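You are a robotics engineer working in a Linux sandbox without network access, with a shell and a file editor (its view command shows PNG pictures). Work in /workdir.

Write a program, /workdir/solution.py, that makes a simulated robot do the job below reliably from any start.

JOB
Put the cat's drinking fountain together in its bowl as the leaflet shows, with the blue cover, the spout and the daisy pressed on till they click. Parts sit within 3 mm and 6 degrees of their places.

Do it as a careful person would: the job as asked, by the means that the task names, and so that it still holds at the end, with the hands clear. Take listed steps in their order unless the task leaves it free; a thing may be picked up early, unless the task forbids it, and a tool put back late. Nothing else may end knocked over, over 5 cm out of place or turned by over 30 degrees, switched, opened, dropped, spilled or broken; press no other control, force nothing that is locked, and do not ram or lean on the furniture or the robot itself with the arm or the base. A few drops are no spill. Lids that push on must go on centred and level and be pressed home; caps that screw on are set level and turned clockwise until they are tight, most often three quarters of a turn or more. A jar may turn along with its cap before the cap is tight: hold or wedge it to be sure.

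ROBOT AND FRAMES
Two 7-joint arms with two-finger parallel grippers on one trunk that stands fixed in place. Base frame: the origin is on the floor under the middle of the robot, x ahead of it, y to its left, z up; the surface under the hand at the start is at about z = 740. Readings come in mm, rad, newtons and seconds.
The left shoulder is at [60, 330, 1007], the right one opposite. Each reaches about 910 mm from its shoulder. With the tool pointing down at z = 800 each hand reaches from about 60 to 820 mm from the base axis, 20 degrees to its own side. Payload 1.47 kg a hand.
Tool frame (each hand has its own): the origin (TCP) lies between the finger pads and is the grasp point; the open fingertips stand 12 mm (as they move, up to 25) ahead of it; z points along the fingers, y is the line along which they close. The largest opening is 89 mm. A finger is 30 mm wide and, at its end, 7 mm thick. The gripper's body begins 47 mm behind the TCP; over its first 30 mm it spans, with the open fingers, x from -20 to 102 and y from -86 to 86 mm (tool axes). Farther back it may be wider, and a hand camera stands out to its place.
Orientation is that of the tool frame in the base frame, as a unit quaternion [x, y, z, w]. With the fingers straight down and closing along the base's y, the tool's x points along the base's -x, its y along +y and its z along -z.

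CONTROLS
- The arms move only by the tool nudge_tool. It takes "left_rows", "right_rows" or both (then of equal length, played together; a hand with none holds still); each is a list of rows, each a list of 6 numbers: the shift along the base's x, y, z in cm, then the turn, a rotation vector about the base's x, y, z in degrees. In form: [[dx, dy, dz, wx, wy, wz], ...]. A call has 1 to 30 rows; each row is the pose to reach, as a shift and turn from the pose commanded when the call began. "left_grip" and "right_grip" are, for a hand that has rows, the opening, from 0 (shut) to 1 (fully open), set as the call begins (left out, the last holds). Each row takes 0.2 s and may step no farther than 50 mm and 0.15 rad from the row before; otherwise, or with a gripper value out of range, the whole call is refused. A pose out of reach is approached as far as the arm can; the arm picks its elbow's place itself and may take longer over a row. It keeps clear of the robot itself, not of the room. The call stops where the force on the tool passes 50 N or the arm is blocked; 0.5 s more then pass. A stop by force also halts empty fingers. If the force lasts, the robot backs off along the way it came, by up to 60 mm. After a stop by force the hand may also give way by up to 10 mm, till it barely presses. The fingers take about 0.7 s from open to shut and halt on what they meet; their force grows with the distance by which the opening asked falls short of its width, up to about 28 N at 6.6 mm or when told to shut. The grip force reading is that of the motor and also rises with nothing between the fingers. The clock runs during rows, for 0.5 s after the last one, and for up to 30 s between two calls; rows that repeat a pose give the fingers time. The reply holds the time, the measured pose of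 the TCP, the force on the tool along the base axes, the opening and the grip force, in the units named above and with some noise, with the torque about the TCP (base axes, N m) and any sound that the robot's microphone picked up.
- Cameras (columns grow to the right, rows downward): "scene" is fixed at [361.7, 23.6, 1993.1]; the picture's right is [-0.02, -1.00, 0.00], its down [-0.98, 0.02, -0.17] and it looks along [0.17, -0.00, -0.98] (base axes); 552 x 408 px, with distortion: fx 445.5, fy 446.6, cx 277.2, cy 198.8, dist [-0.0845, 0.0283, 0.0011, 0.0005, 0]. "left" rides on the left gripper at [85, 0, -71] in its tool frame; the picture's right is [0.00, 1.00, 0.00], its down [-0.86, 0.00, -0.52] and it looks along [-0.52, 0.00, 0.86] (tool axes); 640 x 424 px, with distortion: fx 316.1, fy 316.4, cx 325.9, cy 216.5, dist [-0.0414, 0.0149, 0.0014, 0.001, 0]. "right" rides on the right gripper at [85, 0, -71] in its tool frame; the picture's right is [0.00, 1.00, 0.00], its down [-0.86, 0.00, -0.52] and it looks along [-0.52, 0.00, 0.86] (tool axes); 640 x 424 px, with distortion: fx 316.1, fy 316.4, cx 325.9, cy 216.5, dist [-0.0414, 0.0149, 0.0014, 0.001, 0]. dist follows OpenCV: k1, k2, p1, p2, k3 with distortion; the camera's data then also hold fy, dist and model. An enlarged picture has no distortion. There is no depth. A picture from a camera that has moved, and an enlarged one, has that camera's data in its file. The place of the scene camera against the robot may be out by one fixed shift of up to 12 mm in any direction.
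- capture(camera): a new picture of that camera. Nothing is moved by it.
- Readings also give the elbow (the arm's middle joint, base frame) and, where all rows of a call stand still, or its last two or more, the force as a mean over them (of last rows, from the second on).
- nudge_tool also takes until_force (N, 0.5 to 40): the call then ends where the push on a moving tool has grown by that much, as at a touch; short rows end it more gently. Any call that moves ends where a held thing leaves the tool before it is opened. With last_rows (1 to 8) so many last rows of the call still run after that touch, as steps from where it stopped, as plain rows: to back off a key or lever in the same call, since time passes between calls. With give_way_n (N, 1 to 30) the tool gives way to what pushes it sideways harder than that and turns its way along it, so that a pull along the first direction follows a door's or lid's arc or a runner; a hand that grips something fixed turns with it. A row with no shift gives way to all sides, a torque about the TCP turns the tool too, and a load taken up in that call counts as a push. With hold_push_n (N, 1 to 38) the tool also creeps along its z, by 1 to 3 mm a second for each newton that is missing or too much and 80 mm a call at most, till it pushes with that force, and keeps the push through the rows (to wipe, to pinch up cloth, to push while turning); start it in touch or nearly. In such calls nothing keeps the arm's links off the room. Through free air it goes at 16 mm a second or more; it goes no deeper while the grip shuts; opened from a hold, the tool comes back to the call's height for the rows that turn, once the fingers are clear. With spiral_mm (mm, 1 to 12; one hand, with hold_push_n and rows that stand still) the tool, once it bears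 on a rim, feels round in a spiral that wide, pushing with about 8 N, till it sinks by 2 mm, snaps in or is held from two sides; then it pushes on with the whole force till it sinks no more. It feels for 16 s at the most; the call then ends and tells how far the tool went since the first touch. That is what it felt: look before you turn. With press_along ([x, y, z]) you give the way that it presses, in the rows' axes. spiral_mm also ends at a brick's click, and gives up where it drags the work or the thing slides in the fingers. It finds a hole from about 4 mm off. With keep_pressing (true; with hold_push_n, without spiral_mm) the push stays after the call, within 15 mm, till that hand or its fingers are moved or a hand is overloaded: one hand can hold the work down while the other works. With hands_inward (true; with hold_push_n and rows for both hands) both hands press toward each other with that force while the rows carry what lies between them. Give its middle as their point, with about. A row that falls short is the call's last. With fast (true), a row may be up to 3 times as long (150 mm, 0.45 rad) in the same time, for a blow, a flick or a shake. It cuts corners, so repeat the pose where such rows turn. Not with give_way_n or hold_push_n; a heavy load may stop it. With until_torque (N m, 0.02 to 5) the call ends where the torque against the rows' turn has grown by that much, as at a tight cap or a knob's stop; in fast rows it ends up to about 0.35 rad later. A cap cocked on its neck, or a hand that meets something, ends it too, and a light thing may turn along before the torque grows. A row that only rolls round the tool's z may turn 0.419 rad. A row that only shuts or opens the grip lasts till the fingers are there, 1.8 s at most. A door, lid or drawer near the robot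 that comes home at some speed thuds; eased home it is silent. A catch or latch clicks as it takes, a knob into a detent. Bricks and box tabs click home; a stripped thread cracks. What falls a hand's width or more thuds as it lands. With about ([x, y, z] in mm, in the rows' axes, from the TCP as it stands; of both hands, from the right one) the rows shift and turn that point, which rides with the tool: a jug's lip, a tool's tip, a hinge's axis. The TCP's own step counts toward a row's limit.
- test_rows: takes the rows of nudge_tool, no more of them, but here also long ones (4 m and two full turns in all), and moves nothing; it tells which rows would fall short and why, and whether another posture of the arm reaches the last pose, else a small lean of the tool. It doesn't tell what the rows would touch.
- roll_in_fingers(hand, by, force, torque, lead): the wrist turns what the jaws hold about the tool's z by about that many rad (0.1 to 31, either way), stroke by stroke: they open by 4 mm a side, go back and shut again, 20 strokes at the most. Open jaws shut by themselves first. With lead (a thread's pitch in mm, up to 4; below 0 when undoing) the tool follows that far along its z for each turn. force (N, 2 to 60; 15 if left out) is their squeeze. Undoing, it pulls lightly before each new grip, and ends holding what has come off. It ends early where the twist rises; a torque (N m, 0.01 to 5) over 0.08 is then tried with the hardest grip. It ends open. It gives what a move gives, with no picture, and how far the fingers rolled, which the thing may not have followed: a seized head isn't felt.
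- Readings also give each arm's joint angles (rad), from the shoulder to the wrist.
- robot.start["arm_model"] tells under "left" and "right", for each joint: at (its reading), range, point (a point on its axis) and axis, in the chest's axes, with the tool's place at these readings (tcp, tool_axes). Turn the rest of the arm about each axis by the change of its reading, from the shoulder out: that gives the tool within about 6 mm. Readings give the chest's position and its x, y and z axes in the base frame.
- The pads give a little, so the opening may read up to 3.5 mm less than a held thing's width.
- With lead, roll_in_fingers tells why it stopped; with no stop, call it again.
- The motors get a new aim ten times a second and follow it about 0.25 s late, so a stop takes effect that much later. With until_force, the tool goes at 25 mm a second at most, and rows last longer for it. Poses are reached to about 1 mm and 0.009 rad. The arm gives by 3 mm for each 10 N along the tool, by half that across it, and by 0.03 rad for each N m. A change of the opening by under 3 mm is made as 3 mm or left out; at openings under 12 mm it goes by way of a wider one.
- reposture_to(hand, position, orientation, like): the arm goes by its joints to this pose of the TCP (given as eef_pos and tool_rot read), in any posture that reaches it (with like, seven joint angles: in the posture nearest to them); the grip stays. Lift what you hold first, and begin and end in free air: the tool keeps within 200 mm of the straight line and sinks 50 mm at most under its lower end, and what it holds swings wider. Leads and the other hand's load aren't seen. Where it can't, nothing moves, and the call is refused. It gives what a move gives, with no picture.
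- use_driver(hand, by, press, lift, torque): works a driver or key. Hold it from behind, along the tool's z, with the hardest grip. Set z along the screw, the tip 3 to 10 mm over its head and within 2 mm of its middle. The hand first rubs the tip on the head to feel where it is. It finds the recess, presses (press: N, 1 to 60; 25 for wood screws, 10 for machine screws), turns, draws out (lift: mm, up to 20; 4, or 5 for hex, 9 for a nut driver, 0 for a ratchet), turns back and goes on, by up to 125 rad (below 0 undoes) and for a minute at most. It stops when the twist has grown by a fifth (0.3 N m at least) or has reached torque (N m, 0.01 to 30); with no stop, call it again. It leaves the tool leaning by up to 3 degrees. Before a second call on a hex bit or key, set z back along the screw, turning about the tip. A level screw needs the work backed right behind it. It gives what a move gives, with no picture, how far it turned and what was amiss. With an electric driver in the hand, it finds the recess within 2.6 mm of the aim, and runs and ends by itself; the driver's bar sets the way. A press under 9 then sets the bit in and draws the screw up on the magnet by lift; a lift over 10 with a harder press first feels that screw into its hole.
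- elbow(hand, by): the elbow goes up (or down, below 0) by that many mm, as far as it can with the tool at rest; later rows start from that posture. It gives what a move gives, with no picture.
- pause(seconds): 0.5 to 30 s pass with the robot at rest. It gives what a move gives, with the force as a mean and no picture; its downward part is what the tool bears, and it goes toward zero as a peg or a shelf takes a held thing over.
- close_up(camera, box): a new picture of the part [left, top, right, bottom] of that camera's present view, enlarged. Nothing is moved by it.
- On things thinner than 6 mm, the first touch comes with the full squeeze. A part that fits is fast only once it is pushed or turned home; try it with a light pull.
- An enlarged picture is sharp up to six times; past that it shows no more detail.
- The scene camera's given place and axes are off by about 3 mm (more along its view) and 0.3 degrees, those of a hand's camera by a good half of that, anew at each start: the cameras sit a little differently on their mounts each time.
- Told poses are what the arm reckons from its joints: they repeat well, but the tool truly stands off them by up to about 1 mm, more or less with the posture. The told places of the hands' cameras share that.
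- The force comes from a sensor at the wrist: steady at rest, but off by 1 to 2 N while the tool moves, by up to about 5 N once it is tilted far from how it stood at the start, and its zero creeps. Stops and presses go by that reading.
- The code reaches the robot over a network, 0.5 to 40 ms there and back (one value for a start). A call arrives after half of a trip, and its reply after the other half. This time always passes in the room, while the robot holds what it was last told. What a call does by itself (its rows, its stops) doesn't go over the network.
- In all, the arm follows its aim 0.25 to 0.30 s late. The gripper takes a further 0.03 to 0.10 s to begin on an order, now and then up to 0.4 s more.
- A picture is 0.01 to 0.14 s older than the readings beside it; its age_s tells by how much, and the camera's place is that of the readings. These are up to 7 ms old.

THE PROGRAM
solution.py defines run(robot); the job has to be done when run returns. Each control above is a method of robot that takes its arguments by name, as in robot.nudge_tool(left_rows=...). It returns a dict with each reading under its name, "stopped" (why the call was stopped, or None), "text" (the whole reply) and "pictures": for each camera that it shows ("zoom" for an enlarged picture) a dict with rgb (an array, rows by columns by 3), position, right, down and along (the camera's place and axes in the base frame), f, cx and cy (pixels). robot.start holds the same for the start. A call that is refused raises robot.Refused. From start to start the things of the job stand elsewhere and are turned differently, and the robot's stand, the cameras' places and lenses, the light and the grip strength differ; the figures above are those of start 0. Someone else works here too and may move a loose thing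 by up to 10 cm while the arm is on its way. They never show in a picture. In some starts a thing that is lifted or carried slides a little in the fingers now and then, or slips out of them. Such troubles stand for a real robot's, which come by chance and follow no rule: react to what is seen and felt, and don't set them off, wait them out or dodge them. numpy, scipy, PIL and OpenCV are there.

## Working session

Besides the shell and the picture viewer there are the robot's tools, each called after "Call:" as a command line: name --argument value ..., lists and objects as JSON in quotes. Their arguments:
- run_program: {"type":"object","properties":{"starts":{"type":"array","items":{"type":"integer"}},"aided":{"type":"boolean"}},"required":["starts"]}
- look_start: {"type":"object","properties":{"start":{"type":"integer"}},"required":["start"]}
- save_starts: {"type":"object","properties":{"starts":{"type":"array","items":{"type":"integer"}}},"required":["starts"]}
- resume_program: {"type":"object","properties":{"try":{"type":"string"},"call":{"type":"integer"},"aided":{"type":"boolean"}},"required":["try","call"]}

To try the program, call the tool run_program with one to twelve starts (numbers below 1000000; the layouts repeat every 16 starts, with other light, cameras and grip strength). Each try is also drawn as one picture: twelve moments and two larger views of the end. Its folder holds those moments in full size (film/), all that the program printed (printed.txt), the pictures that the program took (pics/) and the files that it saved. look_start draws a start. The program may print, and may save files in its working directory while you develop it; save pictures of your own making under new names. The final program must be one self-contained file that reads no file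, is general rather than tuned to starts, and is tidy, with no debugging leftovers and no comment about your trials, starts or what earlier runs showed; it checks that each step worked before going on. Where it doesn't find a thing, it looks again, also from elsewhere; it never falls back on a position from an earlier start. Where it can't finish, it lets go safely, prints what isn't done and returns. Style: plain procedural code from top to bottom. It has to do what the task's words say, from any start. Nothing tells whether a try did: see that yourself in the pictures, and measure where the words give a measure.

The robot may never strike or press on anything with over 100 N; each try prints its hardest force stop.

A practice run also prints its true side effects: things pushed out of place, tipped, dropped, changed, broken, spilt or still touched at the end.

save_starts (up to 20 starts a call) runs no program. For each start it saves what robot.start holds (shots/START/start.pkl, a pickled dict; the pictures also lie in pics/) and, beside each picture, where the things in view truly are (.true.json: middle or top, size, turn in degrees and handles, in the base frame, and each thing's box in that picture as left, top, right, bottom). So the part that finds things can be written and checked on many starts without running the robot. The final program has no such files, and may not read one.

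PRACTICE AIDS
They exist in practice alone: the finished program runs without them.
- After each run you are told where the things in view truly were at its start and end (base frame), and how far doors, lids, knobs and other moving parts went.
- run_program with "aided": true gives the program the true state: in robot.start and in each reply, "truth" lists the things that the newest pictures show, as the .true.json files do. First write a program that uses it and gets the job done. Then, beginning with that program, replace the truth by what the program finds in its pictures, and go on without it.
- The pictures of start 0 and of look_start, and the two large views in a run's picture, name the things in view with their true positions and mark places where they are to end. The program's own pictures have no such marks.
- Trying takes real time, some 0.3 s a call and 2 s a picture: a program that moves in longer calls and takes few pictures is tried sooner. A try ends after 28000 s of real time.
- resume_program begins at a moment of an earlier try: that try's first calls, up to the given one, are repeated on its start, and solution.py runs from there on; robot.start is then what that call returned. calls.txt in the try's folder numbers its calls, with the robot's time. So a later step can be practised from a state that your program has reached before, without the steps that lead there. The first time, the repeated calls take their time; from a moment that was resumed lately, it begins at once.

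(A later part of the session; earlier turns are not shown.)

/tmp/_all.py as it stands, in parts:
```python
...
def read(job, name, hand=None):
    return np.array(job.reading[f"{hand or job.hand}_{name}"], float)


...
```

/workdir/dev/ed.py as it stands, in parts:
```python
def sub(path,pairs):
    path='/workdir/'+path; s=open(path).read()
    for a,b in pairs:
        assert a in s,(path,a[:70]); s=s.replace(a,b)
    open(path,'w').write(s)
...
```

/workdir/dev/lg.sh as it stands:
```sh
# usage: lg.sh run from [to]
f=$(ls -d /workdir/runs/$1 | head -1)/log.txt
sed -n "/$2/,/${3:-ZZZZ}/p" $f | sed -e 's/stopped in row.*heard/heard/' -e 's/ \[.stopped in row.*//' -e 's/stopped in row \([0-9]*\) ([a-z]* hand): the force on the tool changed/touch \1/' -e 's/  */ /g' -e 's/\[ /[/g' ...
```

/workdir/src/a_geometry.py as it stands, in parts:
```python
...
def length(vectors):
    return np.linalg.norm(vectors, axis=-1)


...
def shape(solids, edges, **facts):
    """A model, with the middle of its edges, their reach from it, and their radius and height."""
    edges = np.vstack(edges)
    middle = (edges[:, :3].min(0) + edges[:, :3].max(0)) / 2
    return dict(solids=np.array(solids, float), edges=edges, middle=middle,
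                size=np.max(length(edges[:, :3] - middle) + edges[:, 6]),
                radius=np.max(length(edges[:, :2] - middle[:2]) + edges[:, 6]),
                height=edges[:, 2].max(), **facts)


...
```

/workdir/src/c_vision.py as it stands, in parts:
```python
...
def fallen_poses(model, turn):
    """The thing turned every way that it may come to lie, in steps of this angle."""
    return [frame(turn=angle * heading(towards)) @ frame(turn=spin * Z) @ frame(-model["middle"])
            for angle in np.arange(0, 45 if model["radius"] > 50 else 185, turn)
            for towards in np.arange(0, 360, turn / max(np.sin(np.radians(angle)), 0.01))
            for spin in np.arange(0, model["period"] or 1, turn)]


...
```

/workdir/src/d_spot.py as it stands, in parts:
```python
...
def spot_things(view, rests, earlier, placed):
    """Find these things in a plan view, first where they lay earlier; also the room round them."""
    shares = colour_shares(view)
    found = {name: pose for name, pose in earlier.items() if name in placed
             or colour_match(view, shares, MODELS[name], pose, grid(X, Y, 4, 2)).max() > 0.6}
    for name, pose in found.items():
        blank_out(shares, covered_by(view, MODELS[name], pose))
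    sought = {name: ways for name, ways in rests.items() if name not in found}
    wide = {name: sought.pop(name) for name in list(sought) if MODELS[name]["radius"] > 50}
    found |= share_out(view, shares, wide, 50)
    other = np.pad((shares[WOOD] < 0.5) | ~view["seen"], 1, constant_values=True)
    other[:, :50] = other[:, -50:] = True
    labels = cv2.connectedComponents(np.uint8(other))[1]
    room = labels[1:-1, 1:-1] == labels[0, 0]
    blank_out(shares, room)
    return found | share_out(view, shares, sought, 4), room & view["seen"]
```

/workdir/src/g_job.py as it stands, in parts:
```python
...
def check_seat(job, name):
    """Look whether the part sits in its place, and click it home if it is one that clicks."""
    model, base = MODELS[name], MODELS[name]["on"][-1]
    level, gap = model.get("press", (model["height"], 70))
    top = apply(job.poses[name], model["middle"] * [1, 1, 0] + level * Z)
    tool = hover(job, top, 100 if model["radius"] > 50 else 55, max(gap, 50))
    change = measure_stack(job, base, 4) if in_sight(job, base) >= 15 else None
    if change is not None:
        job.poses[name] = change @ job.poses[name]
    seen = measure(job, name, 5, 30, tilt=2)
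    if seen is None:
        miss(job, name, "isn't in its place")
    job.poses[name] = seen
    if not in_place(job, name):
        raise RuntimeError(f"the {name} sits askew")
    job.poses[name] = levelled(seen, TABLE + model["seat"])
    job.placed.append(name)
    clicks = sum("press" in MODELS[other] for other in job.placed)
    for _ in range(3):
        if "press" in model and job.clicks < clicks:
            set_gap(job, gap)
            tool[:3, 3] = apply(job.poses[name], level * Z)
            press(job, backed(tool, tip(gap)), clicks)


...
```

Call:
run_program --starts '[0,3,6]' --aided true

```text
start 0: the program crashed; ended at 650 s after 355 calls; force stops 0; side effects: none; picture: runs/026_start0/film.png
truly, at the start (base frame, mm): cordless pump motor middle [555.0, 206.0, 756.0], turned 174.0 degrees; pump rotor middle [425.0, -96.0, 753.0], turned -178.0 degrees; foam ring middle [462.0, 99.0, 749.0], turned -107.0 degrees; filter tray middle [768.0, 250.0, 753.0], turned 12.0 degrees; carbon filter middle [575.0, 386.0, 752.0], turned 163.0 degrees; carbon filter middle [486.0, -357.0, 752.0], turned -124.0 degrees; drinking dish middle [839.0, -380.0, 748.0], turned 30.0 degrees; rotor cover middle [490.0, -96.0, 753.0], turned 33.0 degrees; riser spout middle [569.0, -146.0, 779.0], turned -101.0 degrees; plastic daisy middle [836.0, -29.0, 754.0], turned 122.0 degrees; fountain bowl middle [630.0, 0.0, 785.0], turned -90.0 degrees
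truly, at the end (base frame, mm): cordless pump motor middle [631.0, -1.0, 764.0], turned -90.0 degrees; pump rotor middle [631.0, 0.0, 775.0], turned -148.0 degrees; foam ring middle [505.0, 75.0, 749.0], turned -124.0 degrees; filter tray middle [768.0, 250.0, 753.0], turned 12.0 degrees; carbon filter middle [575.0, 386.0, 752.0], turned 163.0 degrees; carbon filter middle [486.0, -357.0, 752.0], turned -124.0 degrees; drinking dish middle [839.0, -380.0, 748.0], turned 30.0 degrees; rotor cover middle [631.0, -1.0, 792.0], turned 113.0 degrees; riser spout middle [569.0, -146.0, 779.0], turned -101.0 degrees; plastic daisy middle [836.0, -29.0, 754.0], turned 122.0 degrees; fountain bowl middle [630.0, 0.0, 785.0], turned -90.0 degrees
Setback: the motor is no longer where it was.
Setback: the motor slipped out of the fingers.
Setback: the rotor slipped out of the fingers.
Setback: the cover slipped out of the fingers.
Setback: the cover doesn't sit in the fingers as it should.
Setback: the foam ring doesn't sit in the fingers as it should.
Setback: the foam ring is no longer where it was.
Setback: the foam ring is no longer where it was.
Traceback (most recent call last):
  File "solution.py", line 1766, in run
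    try: _run(_Count(robot))
         ~~~~^^^^^^^^^^^^^^^
  File "solution.py", line 1665, in run
    assemble(job)
    ~~~~~~~~^^^^^
  File "solution.py", line 1655, in assemble
    attempt(job, fit_part, name)
    ~~~~~~~^^^^^^^^^^^^^^^^^^^^^
  File "solution.py", line 1645, in attempt
    step(job, *arguments)
    ~~~~^^^^^^^^^^^^^^^^^
  File "solution.py", line 1692, in g
    t=_time.time(); r=f(*a,**k); _S['dt']=_time.time()-t
                      ~^^^^^^^^
  File "solution.py", line 1607, in fit_part
    find(job, name)
    ~~~~^^^^^^^^^^^
  File "solution.py", line 1300, in find
    attempt(job, search_round, name, np.r_[place[:2], TABLE + height])
    ~~~~~~~^^^^^^^^^^^^^^^^^^^^^^^^^^^^^^^^^^^^^^^^^^^^^^^^^^^^^^^^^^^
  File "solution.py", line 1645, in attempt
    step(job, *arguments)
    ~~~~^^^^^^^^^^^^^^^^^
  File "solution.py", line 1283, in search_round
    pose, agree = locate_fallen(pictures, MODELS[name], place, obstacles(job, name))
                  ~~~~~~~~~~~~~^^^^^^^^^^^^^^^^^^^^^^^^^^^^^^^^^^^^^^^^^^^^^^^^^^^^^
  File "solution.py", line 1692, in g
    t=_time.time(); r=f(*a,**k); _S['dt']=_time.time()-t
                      ~^^^^^^^^
  File "solution.py", line 585, in locate_fallen
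    for support in [tops] + [cv2.erode(tops, np.ones((9, 9)))] * (model["radius"] > 50):
                            ~~~~~~~~~~~~~~~~~~~~~~~~~~~~~~~~~~~^~~~~~~~~~~~~~~~~~~~~~~~
TypeError: can't multiply sequence by non-int of type 'numpy.bool'

start 3: the program crashed; ended at 204 s after 113 calls; force stops 0; side effects: none; picture: runs/026_start3/film.png
truly, at the start (base frame, mm): cordless pump motor middle [724.0, 83.0, 756.0], turned 92.0 degrees; pump rotor middle [582.0, 83.0, 753.0], turned -11.0 degrees; foam ring middle [451.0, 99.0, 749.0], turned -78.0 degrees; filter tray middle [846.0, 248.0, 753.0], turned -95.0 degrees; carbon filter middle [498.0, 232.0, 752.0], turned 93.0 degrees; carbon filter middle [387.0, -248.0, 752.0], turned -104.0 degrees; drinking dish middle [740.0, -508.0, 748.0], turned 83.0 degrees; rotor cover middle [473.0, -122.0, 753.0], turned -15.0 degrees; riser spout middle [657.0, -228.0, 779.0], turned -115.0 degrees; plastic daisy middle [774.0, -64.0, 754.0], turned 112.0 degrees; fountain bowl middle [630.0, -100.0, 785.0], turned -90.0 degrees
truly, at the end (base frame, mm): cordless pump motor middle [630.0, -100.0, 764.0], turned 90.0 degrees; pump rotor middle [645.0, 11.0, 748.0], turned -93.0 degrees; foam ring middle [451.0, 99.0, 749.0], turned -78.0 degrees; filter tray middle [846.0, 248.0, 753.0], turned -95.0 degrees; carbon filter middle [498.0, 232.0, 752.0], turned 93.0 degrees; carbon filter middle [387.0, -248.0, 752.0], turned -104.0 degrees; drinking dish middle [740.0, -508.0, 748.0], turned 83.0 degrees; rotor cover middle [473.0, -122.0, 753.0], turned -15.0 degrees; riser spout middle [657.0, -228.0, 779.0], turned -115.0 degrees; plastic daisy middle [774.0, -64.0, 754.0],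 turned 112.0 degrees; fountain bowl middle [630.0, -100.0, 785.0], turned -90.0 degrees; leaflet middle [974.0, -104.0, 873.0], turned -89.0 degrees
Setback: the motor slipped out of the fingers.
Setback: the rotor is no longer where it was.
Traceback (most recent call last):
  File "solution.py", line 1766, in run
    try: _run(_Count(robot))
         ~~~~^^^^^^^^^^^^^^^
  File "solution.py", line 1665, in run
    assemble(job)
    ~~~~~~~~^^^^^
  File "solution.py", line 1655, in assemble
    attempt(job, fit_part, name)
    ~~~~~~~^^^^^^^^^^^^^^^^^^^^^
  File "solution.py", line 1645, in attempt
    step(job, *arguments)
    ~~~~^^^^^^^^^^^^^^^^^
  File "solution.py", line 1692, in g
    t=_time.time(); r=f(*a,**k); _S['dt']=_time.time()-t
                      ~^^^^^^^^
  File "solution.py", line 1607, in fit_part
    find(job, name)
    ~~~~^^^^^^^^^^^
  File "solution.py", line 1300, in find
    attempt(job, search_round, name, np.r_[place[:2], TABLE + height])
    ~~~~~~~^^^^^^^^^^^^^^^^^^^^^^^^^^^^^^^^^^^^^^^^^^^^^^^^^^^^^^^^^^^
  File "solution.py", line 1645, in attempt
    step(job, *arguments)
    ~~~~^^^^^^^^^^^^^^^^^
  File "solution.py", line 1283, in search_round
    pose, agree = locate_fallen(pictures, MODELS[name], place, obstacles(job, name))
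                  ~~~~~~~~~~~~~^^^^^^^^^^^^^^^^^^^^^^^^^^^^^^^^^^^^^^^^^^^^^^^^^^^^^
  File "solution.py", line 1692, in g
    t=_time.time(); r=f(*a,**k); _S['dt']=_time.time()-t
                      ~^^^^^^^^
  File "solution.py", line 585, in locate_fallen
    for support in [tops] + [cv2.erode(tops, np.ones((9, 9)))] * (model["radius"] > 50):
                            ~~~~~~~~~~~~~~~~~~~~~~~~~~~~~~~~~~~^~~~~~~~~~~~~~~~~~~~~~~~
TypeError: can't multiply sequence by non-int of type 'numpy.bool'

start 6: the program crashed; ended at 1407 s after 776 calls; force stops 0; side effects: none; picture: runs/026_start6/film.png
truly, at the start (base frame, mm): cordless pump motor middle [721.0, 116.0, 756.0], turned 43.0 degrees; pump rotor middle [546.0, 85.0, 753.0], turned -147.0 degrees; foam ring middle [811.0, -45.0, 749.0], turned -117.0 degrees; filter tray middle [768.0, 337.0, 753.0], turned 115.0 degrees; carbon filter middle [433.0, -10.0, 752.0], turned 173.0 degrees; carbon filter middle [527.0, -347.0, 752.0], turned -28.0 degrees; drinking dish middle [745.0, -379.0, 748.0], turned 61.0 degrees; rotor cover middle [476.0, 342.0, 753.0], turned -38.0 degrees; riser spout middle [594.0, -195.0, 779.0], turned -65.0 degrees; plastic daisy middle [464.0, -206.0, 754.0], turned 109.0 degrees; fountain bowl middle [630.0, -50.0, 785.0], turned -90.0 degrees
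truly, at the end (base frame, mm): cordless pump motor middle [629.0, -49.0, 764.0], turned -90.0 degrees; pump rotor middle [630.0, -49.0, 775.0], turned 149.0 degrees; foam ring middle [629.0, -48.0, 787.0], turned -117.0 degrees; filter tray middle [630.0, -49.0, 813.0], turned 90.0 degrees; carbon filter middle [630.0, -91.0, 815.0], turned -90.0 degrees; carbon filter middle [629.0, -7.0, 815.0], turned 90.0 degrees; drinking dish middle [629.0, -49.0, 838.0], turned 78.0 degrees; rotor cover middle [629.0, -49.0, 792.0], turned -66.0 degrees; riser spout middle [629.0, -49.0, 832.0], turned 54.0 degrees; plastic daisy middle [472.0, -245.0, 757.0], turned 125.0 degrees; fountain bowl middle [630.0, -50.0, 785.0], turned -90.0 degrees
the motor slipped out of the fingers.
Setback: the rotor slipped out of the fingers.
Setback: the foam ring doesn't sit in the fingers as it should.
Setback: the foam ring is no longer where it was.
Setback: the spout slipped out of the fingers.
Setback: the tray slipped out of the fingers.
Setback: the first filter slipped out of the fingers.
Setback: the second filter slipped out of the fingers.
Setback: the dish slipped out of the fingers.
Setback: the dish slipped out of the fingers.
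Setback: the dish slipped out of the fingers.
Setback: the dish slipped out of the fingers.
Setback: the daisy doesn't sit in the fingers as it should.
Setback: the daisy is no longer where it was.
Setback: the daisy is no longer where it was.
Traceback (most recent call last):
  File "solution.py", line 1766, in run
    try: _run(_Count(robot))
         ~~~~^^^^^^^^^^^^^^^
  File "solution.py", line 1665, in run
    assemble(job)
    ~~~~~~~~^^^^^
  File "solution.py", line 1655, in assemble
    attempt(job, fit_part, name)
    ~~~~~~~^^^^^^^^^^^^^^^^^^^^^
  File "solution.py", line 1645, in attempt
    step(job, *arguments)
    ~~~~^^^^^^^^^^^^^^^^^
  File "solution.py", line 1692, in g
    t=_time.time(); r=f(*a,**k); _S['dt']=_time.time()-t
                      ~^^^^^^^^
  File "solution.py", line 1607, in fit_part
    find(job, name)
    ~~~~^^^^^^^^^^^
  File "solution.py", line 1300, in find
    attempt(job, search_round, name, np.r_[place[:2], TABLE + height])
    ~~~~~~~^^^^^^^^^^^^^^^^^^^^^^^^^^^^^^^^^^^^^^^^^^^^^^^^^^^^^^^^^^^
  File "solution.py", line 1645, in attempt
    step(job, *arguments)
    ~~~~^^^^^^^^^^^^^^^^^
  File "solution.py", line 1283, in search_round
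    pose, agree = locate_fallen(pictures, MODELS[name], place, obstacles(job, name))
                  ~~~~~~~~~~~~~^^^^^^^^^^^^^^^^^^^^^^^^^^^^^^^^^^^^^^^^^^^^^^^^^^^^^
  File "solution.py", line 1692, in g
    t=_time.time(); r=f(*a,**k); _S['dt']=_time.time()-t
                      ~^^^^^^^^
  File "solution.py", line 585, in locate_fallen
    for support in [tops] + [cv2.erode(tops, np.ones((9, 9)))] * (model["radius"] > 50):
                            ~~~~~~~~~~~~~~~~~~~~~~~~~~~~~~~~~~~^~~~~~~~~~~~~~~~~~~~~~~~
TypeError: can't multiply sequence by non-int of type 'numpy.bool'
```

```bash
cd /workdir && cat > /tmp/e.py <<'EOF'
exec(open('/workdir/dev/ed.py').read())
sub('src/c_vision.py',[('''        for support in [tops] + [cv2.erode(tops, np.ones((9, 9)))] * (model["radius"] > 50):
''','''        for support in [tops, cv2.erode(tops, np.ones((9, 9)))] if model["wide"] else [tops]:
'''),('45 if model["radius"] > 50 else 185','45 if model["wide"] else 185')])
sub('src/d_spot.py',[('MODELS[name]["radius"] > 50','MODELS[name]["wide"]')])
sub('src/g_job.py',[('100 if model["radius"] > 50 else 55','100 if model["wide"] else 55')])
sub('src/a_geometry.py',[('''    return dict(solids=np.array(solids, float), edges=edges, middle=middle,
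                size=np.max(length(edges[:, :3] - middle) + edges[:, 6]),
                radius=np.max(length(edges[:, :2] - middle[:2]) + edges[:, 6]),
                height=edges[:, 2].max(), **facts)
''','''    radius = np.max(length(edges[:, :2] - middle[:2]) + edges[:, 6])
    return dict(solids=np.array(solids, float), edges=edges, middle=middle,
                size=np.max(length(edges[:, :3] - middle) + edges[:, 6]),
                radius=radius, wide=radius > 50, height=edges[:, 2].max(), **facts)
''')])
EOF
python3 /tmp/e.py; grep -n '> 50' src/*.py; F='plan\|DROP\|Setback\|survey\|None\|took\|eased'; sh dev/lg.sh 026_start0 "PART motor" "Traceback" | grep "$F" | cut -c1-170; sh dev/lg.sh 026_start0 "PART foam" "Traceback" | grep measure
```

```text
src/a_geometry.py:155:                radius=radius, wide=radius > 50, height=edges[:, 2].max(), **facts)
src/g_job.py:234:    droop = 5 if abs(middle_of(model, held.pose)[1]) > 50 else 1
 34 plan 0.4s motor left final grip 0 w 50 66 [554.5 207.1 776 ] beta -82 tilt 0 far 434 -> [630 1 748.]
 53 plan 0.5s motor left final grip 0 w 50 66 [554.6 205.2 775.9] beta -82 tilt 0 far 434 -> [631 -0 748.]
 60 measure motor #6 q 0.05 n 373 None moved 
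 60 PRINT Setback: the motor is no longer where it was.
 70 survey 7s moto[606 216.] roto[425 -96.] cove[490 -96.] foam[462 100.] spou[569 -146.] tray[768 251.] firs[576 387.] seco[486 -358.] dish[841 -381.] dais[837 -29.
 70 plan 0.4s motor left final grip 0 w 50 66 [606.4 216.2 776 ] beta -82 tilt 0 far 482 -> [631 -0 748.]
 81 plan 0.4s motor left final grip 0 w 50 66 [606.4 214.3 775.9] beta -82 tilt 0 far 483 -> [631 -0 748.]
 95 took motor gap 50.0 in hand [-0.3 -0 36 ]
 96 DROP motor [606.5 214.2 784.2] yaw -4.0 lean 0.0
 100 PRINT Setback: the motor slipped out of the fingers.
 109 survey 8s moto[609 215.] roto[425 -96.] cove[490 -96.] foam[462 100.] spou[569 -146.] tray[768 251.] firs[576 387.] seco[486 -358.] dish[841 -381.] dais[837 -29
 109 plan 0.4s motor left final grip 0 w 50 66 [608.8 215.3 776 ] beta -79 tilt 0 far 485 -> [631 -0 748.]
 120 plan 0.7s motor left final grip 0 w 50 66 [608.9 213.4 775.9] beta -79 tilt 0 far 485 -> [631 -0 748.]
 138 took motor gap 50.0 in hand [0.3 0 36.3]
 167 eased True -0.5
 175 plan 1.0s rotor left final grip 0 w 18.3 34 [425.2 -96.1 779.3] beta -8 tilt 0 far 486 -> [631 0 762.]
 182 plan 1.0s rotor left final grip 0 w 18.3 34 [425.7 -97.3 779.3] beta -8 tilt 0 far 487 -> [631 0 762.]
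 196 took rotor gap 18.3 in hand [0.2 -0 39.2]
 197 DROP rotor [425.8 -96.6 768.5] yaw 2.3 lean 0.0
 200 PRINT Setback: the rotor slipped out of the fingers.
 207 survey 7s roto[425 -96.] cove[490 -96.] foam[462 100.] spou[569 -146.] tray[768 251.] firs[576 387.] seco[486 -358.] dish[841 -381.] dais[837 -29.]
 207 plan 1.0s rotor left final grip 0 w 18.3 34 [425.4 -95.6 779.3] beta -9 tilt 0 far 485 -> [631 0 762.]
 216 plan 1.0s rotor left final grip 0 w 18.3 34 [425.8 -96.5 779.3] beta -8 tilt 0 far 486 -> [631 0 762.]
 233 took rotor gap 18.3 in hand [0.3 -0 38.9]
 279 eased True 4.9
 288 plan 0.9s cover left final grip 0 w 29.6 46 [489.7 -96.1 771 ] beta 30 tilt 0 far 529 -> [632 -1 778.]
 293 plan 0.8s cover left final grip 0 w 29.6 46 [490.5 -96.8 771 ] beta 30 tilt 0 far 530 -> [632 -1 778.]
 309 took cover gap 29.5 in hand [0 -0 31.5]
 317 DROP cover [539.1 -62.8 847.5] yaw -4.7 lean 0.1
 320 PRINT Setback: the cover slipped out of the fingers.
 326 survey 6s cove[510 -19.]90 foam[462 100.] spou[569 -146.] tray[768 251.] firs[576 387.] seco[486 -358.] dish[841 -381.] dais[837 -29.]
 326 plan 7.9s cover left STAGE90 grip 0 w 29.6 38 [499 -20.2 772.8] beta -30 tilt 30 far 437 -> [420 -46 755.]
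 342 plan 8.5s cover left STAGE90 grip 0 w 29.6 38 [498.3 -21.5 773 ] beta -30 tilt 30 far 438 -> [420 -46 755.]
 366 took cover gap 30.0 in hand [-10.4 -0 21.3]
 387 plan 2.1s cover right final grip 0 w 29.6 46 [420 -73.8 766.8] beta 55 tilt 55 far 305 -> [632 -1 778.]
 412 plan 1.8s cover right final grip 0 w 29.6 46 [417.5 -73 767 ] beta 54 tilt 55 far 303 -> [630 1 778.]
 428 took cover gap 29.5 in hand [6.1 0 29.1]
 451 PRINT Setback: the cover doesn't sit in the fingers as it should.
 476 plan 0.7s cover right final grip 0 w 29.6 46 [450 -60 771.] beta 25 tilt 0 far 398 -> [630 -1 778.]
 484 plan 0.7s cover right final grip 0 w 29.6 46 [448.6 -61.2 771 ] beta 25 tilt 0 far 396 -> [630 -1 778.]
 500 took cover gap 29.5 in hand [-0.8 0 31.5]
 529 eased True 1.8
 558 plan 0.3s foam ring right final grip 0 w 58 74 [462.2 99.5 766.6] beta -2 tilt 0 far 513 -> [631 -1 778.]
 563 plan 0.3s foam ring right final grip 0 w 58 74 [462.2 99.8 766.6] beta -2 tilt 0 far 513 -> [631 -1 778.]
 576 took foam ring gap 53.2 in hand [-0.4 -0 27.1]
 584 DROP foam ring [505.2 74.7 847.9] yaw -10.9 lean 0.1
 588 PRINT Setback: the foam ring doesn't sit in the fingers as it should.
 599 plan 0.2s foam ring right final grip 0 w 58 74 [480 120 766.6] beta -2 tilt 0 far 540 -> [631 -1 778.]
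 604 measure foam ring #104 q 0.02 n 190 #105 q 0.04 n 206 #106 q 0.02 n 197 #107 q 0.01 n 307 #108 q 0.01 n 307 #109 q 0.20 n 220 None moved 
 604 PRINT Setback: the foam ring is no longer where it was.
 610 survey 6s foam[501 54.]90 spou[569 -146.] tray[768 251.] firs[576 387.] seco[486 -358.] dish[841 -381.] dais[837 -29.]
 610 plan 6.3s foam ring right STAGE90 grip 0 w 58 74 [492.7 52.5 782.5] beta 45 tilt 30 far 427 -> [424 98 769.]
 627 measure foam ring #110 q 0.20 n 221 #111 q 0.19 n 262 #112 q 0.21 n 222 None moved 
 627 PRINT Setback: the foam ring is no longer where it was.
 635 survey 7s foam[501 55.]90 spou[569 -146.] tray[768 251.] firs[576 387.] seco[486 -358.] dish[841 -381.] dais[837 -29.]
 563 measure foam ring #99 q 0.89 n 307 [462.2 99.8 740 ] yaw -0.0 lean 0.0 moved [0 0.3 -0 ] | true d [0.2 0.8] z 740.0 yaw -107.0 tilt 0
 570 measure foam ring #100 q 0.88 n 304 [462.3 99.3 740 ] yaw -0.0 lean 0.0 moved [0.1 -0.5 0 ] | true d [0.3 0.3] z 740.0 yaw -107.0 tilt 0
 604 measure foam ring #104 q 0.02 n 190 #105 q 0.04 n 206 #106 q 0.02 n 197 #107 q 0.01 n 307 #108 q 0.01 n 307 #109 q 0.20 n 220 None moved 
 627 measure foam ring #110 q 0.20 n 221 #111 q 0.19 n 262 #112 q 0.21 n 222 None moved 
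```

```bash
cd /workdir && F='DROP\|Setback\|survey\|None'; grep "$F" runs/026_start3/log.txt | grep -v reply | cut -c1-220; echo; grep "$F\|measure daisy\|measure dish\|held.*gap [0-9]\.\|plan.*dish" runs/026_start6/log.txt | grep -v reply | sed -e 's/  */ /g' | tail -62 | cut -c1-200
```

```text
   21 survey 10s bowl[621. -94.] moto[714.  89.] roto[572.  89.] cove[ 464. -117.] foam[440. 104.] spou[ 650. -222.] tray[835. 256.] firs[ 378. -244.] seco[486. 238.] dish[ 734. -503.] dais[765. -57.]
   75 DROP motor [710.2  55.7 845.3] yaw -88.2 lean 0.2
   78 PRINT Setback: the motor slipped out of the fingers.
   84 survey 6s moto[722.  88.]180 roto[583.  83.] cove[ 474. -123.] foam[451.  98.] spou[ 660. -227.] tray[845. 250.] firs[ 389. -249.] seco[497. 232.] dish[ 744. -508.] dais[775. -63.]
  180   measure rotor #30 q 0.00 n 189  None moved  
  180 PRINT Setback: the rotor is no longer where it was.
  188 survey 7s cove[ 474. -123.] foam[451.  98.] spou[ 660. -227.] tray[845. 250.] firs[ 389. -249.] seco[497. 232.] dish[ 744. -508.] dais[775. -63.]

 826 survey 8s tray[767. 337.] firs[ 528. -348.] seco[433. -11.] dish[ 746. -380.] dais[ 465. -208.]
 859 held #144 q 0.96 n 516 #145 q 0.96 n 519 #146 q 0.96 n 519 moved [-0.4 -0. -0. ] [0.1 0.1 0.1] gap 3.0 | true d [0.2 1.2] z 889.0 yaw 114.0 tilt 0
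 866 held #147 q 0.92 n 517 #148 q 0.92 n 517 #149 q 0.92 n 517 moved [-0. -0. 0.] [ 0. 0. -0.] gap 3.0 | true d [1.3 1. ] z 916.0 yaw 90.0 tilt 0
 870 held #150 q 0.94 n 517 #151 q 0.94 n 517 #152 q 0.94 n 517 moved [-0. 0. 0.] [ 0. 0. -0.] gap 3.0 | true d [0.9 1.2] z 877.0 yaw 90.0 tilt 0
 875 held #154 q 0.94 n 518 #155 q 0.94 n 518 #156 q 0.94 n 518 moved [ 0. -0. 0.] [ 0. -0. 0.] gap 3.0 | true d [0.8 0.9] z 864.0 yaw 90.0 tilt 0
 944 held #163 q 0.79 n 248 #164 q 0.79 n 248 #165 q 0.79 n 248 moved [-0.1 -0. -0.5] [ 0.1 -0.7 -0.3] gap 4.8 | true d [ 0.7 -1. ] z 888.0 yaw -28.0 tilt 0
 946 DROP first filter [ 496.2 -303.6 889.5] yaw -17.9 lean 1.0
 949 PRINT Setback: the first filter slipped out of the fingers.
 953 survey 5s firs[ 533. -311.] seco[433. -11.] dish[ 746. -380.] dais[ 465. -208.]
 986 held #169 q 0.79 n 247 #170 q 0.79 n 248 #171 q 0.79 n 248 moved [-0. -0.1 -0.7] [ 0.1 -0.6 -0. ] gap 4.8 | true d [ 0.3 -0.6] z 889.0 yaw -22.0 tilt 0
 993 held #172 q 0.89 n 248 #173 q 0.89 n 248 #174 q 0.89 n 248 moved [ 0.3 -0. 0.2] [-0.1 0.5 0. ] gap 4.8 | true d [ 0.4 -0.7] z 887.0 yaw 90.0 tilt 1
 1002 held #176 q 0.97 n 248 #177 q 0.98 n 248 #178 q 0.97 n 248 moved [ 0. 0. -0.2] [ 0.1 -0.1 -0.1] gap 4.8 | true d [ 0.1 -1.1] z 832.0 yaw 90.0 tilt 0
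 1048 DROP second filter [474.7 -15.6 821.7] yaw 173.0 lean 0.1
 1051 PRINT Setback: the second filter slipped out of the fingers.
 1058 survey 8s seco[435. -12.] dish[ 746. -380.] dais[ 465. -208.]
 1092 held #187 q 0.75 n 258 #188 q 0.74 n 258 #189 q 0.74 n 257 moved [ 0.4 0. -0.2] [ 0.1 -0.6 0.3] gap 4.8 | true d [ 1.2 -0.5] z 888.0 yaw 172.0 tilt 0
 1098 held #190 q 0.89 n 258 #191 q 0.89 n 258 #192 q 0.90 n 257 moved [ 0.1 -0. -0.1] [-0. 0. 0.1] gap 4.8 | true d [ 0.6 -0.6] z 887.0 yaw -90.0 tilt 1
 1105 held #194 q 0.97 n 238 #195 q 0.97 n 238 #196 q 0.97 n 238 moved [ 0.1 -0. -0.1] [-0. 0.1 -0. ] gap 4.8 | true d [ 0.3 -0.7] z 831.0 yaw -90.0 tilt 1
 1127 plan 0.4s dish right final grip 1 w 4 13 [ 720.3 -282.7 769.3] beta 11 tilt 22 far 575 -> [630. -50. 830.]
 1132 measure dish #200 q 0.84 n 511 [ 745. -379.9 740. ] yaw 0.0 lean 0.0 moved [-1.4 -0. -0. ] | true d [-0. -1.] z 740.0 yaw 61.0 tilt 0
 1132 plan 0.4s dish right final grip 1 w 4 13 [ 718.9 -282.8 769.4] beta 11 tilt 22 far 574 -> [630. -50. 830.]
 1141 measure dish #201 q 0.75 n 413 [ 745.4 -380.1 740.2] yaw 0.0 lean 0.1 moved [ 0.5 -0.1 0.2] | true d [ 0.5 -1.1] z 740.0 yaw 61.0 tilt 0
 1151 PRINT Setback: the dish slipped out of the fingers.
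 1157 survey 8s dish[ 737. -351.] dais[ 465. -208.]
 1157 plan 0.4s dish right final grip 1 w 4 13 [ 711.1 -254.3 769.3] beta 8 tilt 22 far 573 -> [630. -50. 830.]
 1165 measure dish #202 q 0.84 n 511 #203 q 0.85 n 511 [ 736.5 -351.7 740.2] yaw -0.0 lean 0.0 moved [-0.6 -0.3 0.2] | true d [ 0.5 -1.7] z 740.0 yaw 62.0 tilt 0
 1165 plan 0.4s dish right final grip 1 w 4 13 [ 710.4 -254.5 769.6] beta 8 tilt 22 far 572 -> [630. -50. 830.]
 1173 measure dish #204 q 0.77 n 417 [ 736.6 -351.5 740.1] yaw -0.0 lean 0.1 moved [0.1 0.2 0.1] | true d [ 0.6 -1.5] z 740.0 yaw 62.0 tilt 0
 1181 DROP dish [ 736.6 -351.2 790.9] yaw 0.0 lean 0.2
 1184 PRINT Setback: the dish slipped out of the fingers.
 1191 survey 7s dish[ 738. -349.] dais[ 465. -208.]
 1191 plan 0.4s dish right final grip 1 w 4 13 [ 711.5 -252.1 769.3] beta 8 tilt 22 far 574 -> [630. -50. 830.]
 1199 measure dish #205 q 0.85 n 511 #206 q 0.84 n 511 [ 736.8 -349.6 740. ] yaw -0.0 lean 0.0 moved [-0.7 -0.3 0. ] | true d [ 0.8 -1.6] z 740.0 yaw 62.0 tilt 0
 1199 plan 0.4s dish right final grip 1 w 4 13 [ 710.8 -252.4 769.3] beta 8 tilt 22 far 573 -> [630. -50. 830.]
 1207 measure dish #207 q 0.78 n 416 [ 736.6 -349.3 740. ] yaw -0.0 lean 0.1 moved [-0.2 0.3 0. ] | true d [ 0.6 -1.3] z 740.0 yaw 62.0 tilt 0
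 1215 PRINT Setback: the dish slipped out of the fingers.
 1223 survey 6s dish[ 738. -355.] dais[ 465. -208.]
 1223 plan 0.4s dish right final grip 1 w 4 13 [ 711.6 -257.4 769.3] beta 9 tilt 22 far 572 -> [630. -50. 830.]
 1230 measure dish #208 q 0.85 n 511 #209 q 0.84 n 511 [ 736.5 -354.3 740. ] yaw 0.0 lean 0.0 moved [-1.2 0.3 -0. ] | true d [ 0.5 -1.3] z 740.0 yaw 62.0 tilt 0
 1230 plan 0.4s dish right final grip 1 w 4 13 [ 710.4 -257.1 769.3] beta 9 tilt 22 far 571 -> [630. -50. 830.]
 1239 measure dish #210 q 0.79 n 416 [ 736.6 -354.5 740.2] yaw 0.0 lean 0.1 moved [ 0.2 -0.2 0.2] | true d [ 0.6 -1.5] z 740.0 yaw 62.0 tilt 0
 1247 PRINT Setback: the dish slipped out of the fingers.
 1254 survey 8s dish[ 739. -363.] dais[ 465. -208.]
 1254 plan 0.4s dish right final grip 1 w 4 13 [ 713.1 -265.4 769.3] beta 9 tilt 22 far 572 -> [630. -50. 830.]
 1261 measure dish #211 q 0.83 n 511 #212 q 0.84 n 511 [ 738.1 -363. 740.3] yaw -0.0 lean 0.1 moved [-1.1 -0.4 0.3] | true d [ 0.1 -1. ] z 740.0 yaw 63.0 tilt 0
 1261 plan 0.4s dish right final grip 0 w 4 13 [ 712.1 -460.1 769.7] beta -4 tilt 22 far 590 -> [630. -50. 830.]
 1272 measure dish #213 q 0.71 n 415 [ 737.7 -362.7 739.9] yaw -0.0 lean 0.1 moved [-0.4 0.2 -0.1] | true d [-0.3 -0.7] z 740.0 yaw 63.0 tilt 0
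 1285 held #214 q 0.71 n 343 #215 q 0.82 n 340 #216 q 0.82 n 340 moved [1.2 0.7 0.7] [-0.7 0.6 0.3] gap 4.8 | true d [ 0.6 -1.6] z 890.0 yaw 62.0 tilt 0
 1293 held #217 q 0.76 n 340 #218 q 0.71 n 345 #219 q 0.71 n 345 moved [ 0.3 0.1 -0. ] [0. 0.4 0. ] gap 4.8 | true d [ 1.1 -0.8] z 914.0 yaw 77.0 tilt 1
 1302 held #220 q 0.77 n 340 #221 q 0.77 n 340 #222 q 0.77 n 340 moved [0. 0.2 0.3] [-0.2 0. 0. ] gap 4.8 | true d [ 1. -0.7] z 876.0 yaw 78.0 tilt 1
 1307 held #223 q 0.75 n 326 #224 q 0.75 n 326 #225 q 0.75 n 326 moved [0.1 0. 0.2] [-0.1 -0.1 0.1] gap 4.8 | true d [ 1. -0.5] z 861.0 yaw 78.0 tilt 1
 1329 measure dish #228 q 0.82 n 439 [630.3 -50.1 829.9] yaw 14.9 lean 0.2 moved [ 0.2 0.3 -0.1] | true d [ 1.3 -1.2] z 830.0 yaw 78.0 tilt 0
 1333 measure daisy #229 q 0.91 n 275 [ 465.1 -206.8 740. ] yaw -10.6 lean 0.0 moved [0. 0.7 0. ] | true d [ 1.1 -0.8] z 740.0 yaw 109.0 tilt 0
 1341 measure daisy #230 q 0.96 n 255 [ 465. -206.5 740. ] yaw -10.6 lean 0.0 moved [-0.2 0.3 0. ] | true d [ 1. -0.5] z 740.0 yaw 109.0 tilt 0
 1348 DROP daisy [ 465. -206.8 761. ] yaw -10.6 lean 0.0
 1352 PRINT Setback: the daisy doesn't sit in the fingers as it should.
 1373 measure daisy #231 q 0.04 n 194 #232 q 0.05 n 183 #233 q 0.04 n 183 #234 q 0.07 n 268 #235 q 0.07 n 267 #236 q 0.22 n 288 #237 q 0.32 n 167 #238 q 0.11 n 219 None moved 
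 1373 PRINT Setback: the daisy is no longer where it was.
 1380 survey 8s dais[ 475. -258.]48
 1387 measure daisy #239 q 0.34 n 264 #240 q 0.30 n 309 #241 q 0.35 n 270 #242 q 0.38 n 199 #243 q 0.32 n 235 None moved 
 1387 PRINT Setback: the daisy is no longer where it was.
 1394 survey 8s dais[ 475. -257.]48
```

```bash
cd /workdir && sh dev/lg.sh 026_start3 "Setback: the motor" "Traceback" | cut -c1-175 | grep -v held | head -30; grep -h "true " runs/026_start6/log.txt | tail -12 | grep daisy; sh dev/lg.sh 026_start6 "PART dish" "PART daisy" | grep "took\|reply\|Setback" | cut -c1-170; grep -h "took dish" runs/02[2-4]*/log.txt | cut -c1-80; grep -h "plan.*dish" runs/023_start6/log.txt; ls runs/026_start0/pics | tail -20 | tr '\n' ' '; cat dev/ov.py
```

```text
 78 PRINT Setback: the motor slipped out of the fingers.
 78 PART motor call 42 real 54
 84 survey 6s moto[722 88.]180 roto[583 83.] cove[474 -123.] foam[451 98.] spou[660 -227.] tray[845 250.] firs[389 -249.] seco[497 232.] dish[744 -508.] dais[775 -63
 84 plan 1.8s motor left STAGE90 grip 1 w 40 56 [721.4 95.1 767.1] beta -66 tilt 55 far 578 -> [669 374 765.]
 97 measure motor #10 q 0.96 n 95 #11 q 0.84 n 371 #12 q 0.65 n 107 #13 q 0.82 n 212 #14 q 0.96 n 95 [722.1 88.3 739.9] yaw -85.6 lean 0.5 moved [0.1 0.4 -33.1] | tr
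 97 plan 0.4s motor left final grip 0 w 50 66 [720.5 88 775.8] beta 24 tilt 8 far 599 -> [631 -100 748.]
 110 measure motor #15 q 0.77 n 376 [723.5 88.3 740 ] yaw -85.4 lean 0.0 moved [1.4 -0 -0 ] | true d [0.5 0.3] z 740.0 yaw 94.0 tilt 0
 118 took motor gap 49.9 in hand [-2.9 -0 35.9]
 130 measure bowl #22 q 0.92 n 382 [631 -99.6 739.9] yaw -90.1 lean 0.1 moved [0.4 0.8 -0.1] | true d [1 0.4] z 740.0 yaw -90.0 tilt 0
 141 measure bowl #26 q 0.60 n 106 [630.6 -101.1 740.4] yaw -90.0 lean 0.0 moved [-0.4 -1.6 0.4] | true d [0.6 -1.1] z 740.0 yaw -90.0 tilt 0
 149 lowered to -0.3 off [0.8 0.8] F [-0.1 0.2 2 ]
 149 eased True -0.3
 167 measure bowl #27 q 0.77 n 343 [631 -99.5 740.1] yaw -89.8 lean 0.1 moved [0.4 1.6 0.1] | true d [1 0.5] z 740.0 yaw -90.0 tilt 0
 168 measure motor #28 q 0.83 n 405 [631.4 -100.2 748.2] yaw -90.3 lean 0.4 moved [0.3 -0.7 0.2] | true d [1.4 -0.3] z 748.0 yaw 90.0 tilt 0
 168 PART rotor call 91 real 121
 168 plan 0.8s rotor right final grip 0 w 18.3 34 [582.6 83.3 779.3] beta 12 tilt 0 far 591 -> [631 -100 762.]
 173 measure rotor #29 q 0.97 n 185 [582.9 83.8 740 ] yaw -10.6 lean 0.0 moved [0.2 0.5 -0 ] | true d [0.9 0.8] z 740.0 yaw -11.0 tilt 0
 173 plan 0.9s rotor right final grip 0 w 18.3 34 [582.9 83.8 779.3] beta 11 tilt 0 far 591 -> [631 -100 762.]
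 180 measure rotor #30 q 0.00 n 189 None moved 
 180 PRINT Setback: the rotor is no longer where it was.
 180 PART rotor call 98 real 130
 188 survey 7s cove[474 -123.] foam[451 98.] spou[660 -227.] tray[845 250.] firs[389 -249.] seco[497 232.] dish[744 -508.] dais[775 -63.]
 204 Traceback (most recent call last):
 1341   measure daisy #230 q 0.96 n 255  [ 465.  -206.5  740. ] yaw -10.6 lean 0.0 moved [-0.2  0.3  0. ] | true d [ 1.  -0.5] z 740.0 yaw 109.0 tilt 0
 1406   true plastic daisy [472.0, -245.0, 757.0] 125.0 48 [721.0, 792.0]
 1148 took dish gap 4.4 in hand [-0.3 82.3 65.8]
 1148 reply [719.4, -282.0, 893.1] F [-0.8, -0.2, 0.2] gap 0.0 the held thing left the tool; the commanded []
 1151 PRINT Setback: the dish slipped out of the fingers.
 1179 took dish gap 4.8 in hand [-0.3 82.3 65 ]
 1184 PRINT Setback: the dish slipped out of the fingers.
 1213 took dish gap 4.8 in hand [-0.3 82.3 64.7]
 1213 reply [710.9, -252.3, 842.6] F [-0.5, -0.1, -0.8] gap 0.0 the held thing left the tool; the commanded []
 1215 PRINT Setback: the dish slipped out of the fingers.
 1244 took dish gap 4.4 in hand [0.2 82.3 65.1]
 1244 reply [711.2, -257.2, 882.5] F [-0.9, -0.1, 0.8] gap 0.0 the held thing left the tool; the commanded []
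 1247 PRINT Setback: the dish slipped out of the fingers.
 1278 took dish gap 4.4 in hand [0.3 -82.3 64.3]
 1318 reply [629.7, -150.2, 859.6] F [-0.8, -0.2, 0.6] gap 4.8 touch; the commanded pose now lies on the ro []
  730  took dish gap 4.8 in hand [  0.  -82.3  64.1]
  826  took dish gap 4.8 in hand [ 0.7 82.3 64.6]
  731  took dish gap 4.8 in hand [ 0.7 82.3 64.7]
  764  took dish gap 4.8 in hand [  0.7 -82.3  64.1]
  657  took dish gap 4.3 in hand [ 1.  82.3 65.5]
  681  took dish gap 4.8 in hand [-0.1 82.3 65.3]
  729  took dish gap 3.7 in hand [ 0.5 82.3 64.9]
  771  took dish gap 4.0 in hand [ 0.3 82.3 64.2]
  734  took dish gap 4.3 in hand [-0.4 82.3 64.7]
  752  took dish gap 3.5 in hand [  0.2 -82.3  65.3]
  733  took dish gap 4.8 in hand [-0.3 82.3 64.9]
  793  took dish gap 4.8 in hand [ -0.1 -82.3  65.5]
  712  took dish gap 4.4 in hand [  0.1 -82.3  64.2]
  804  took dish gap 4.0 in hand [ -0.7 -82.3  65.1]
  662  took dish gap 4.8 in hand [-0.1 82.3 64.4]
  775  took dish gap 4.8 in hand [-0.5 82.3 64.4]
  685  took dish gap 4.3 in hand [-0.8 82.3 64.8]
  740  took dish gap 4.8 in hand [  0.  -82.3  64.4]
  677  plan 46.8s dish right final grip 1 [ 720.7 -282.5  769.3] beta 11 tilt 22 far 575 -> [630.3 -50.1 830. ]
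  700  plan 36.7s dish right final grip 1 [ 719.4 -282.9  769.4] beta 11 tilt 22 far 574 -> [630.3 -50.1 830. ]
384_zoom.json 384_zoom.png 387_zoom.json 387_zoom.png 388_zoom.json 388_zoom.png 389_zoom.json 389_zoom.png 390_zoom.json 390_zoom.png 391_zoom.json 391_zoom.png 392_zoom.json 392_zoom.png 395_zoom.json 395_zoom.png 398_zoom.json 398_zoom.png 399_scene.json 399_scene.png import sys,cv2,numpy as np,glob
d=glob.glob('/workdir/runs/'+sys.argv[1]+'*')[0]; ids=[int(a) for a in sys.argv[2:]]
ims=[cv2.imread(f'{d}/ov/{i:03d}.jpg') for i in ids]
cols=3 if len(ims)>4 else min(2,len(ims)); w=1560//cols if cols>1 else 900
ims=[cv2.resize(i,(w,int(w*424/640)),interpolation=cv2.INTER_AREA) for i in ims]
while len(ims)%cols: ims.append(0*ims[0])
cv2.imwrite('/tmp/m.png',np.vstack([np.hstack(ims[k:k+cols]) for k in range(0,len(ims),cols)]))
```

```bash
cd /workdir && python3 dev/ov.py 026_start6 239 242 243 237 && cp /tmp/m.png /tmp/m1.png && python3 dev/ov.py 026_start0 110 111 109 && cp /tmp/m.png /tmp/m2.png
```

```text
(no output)
```

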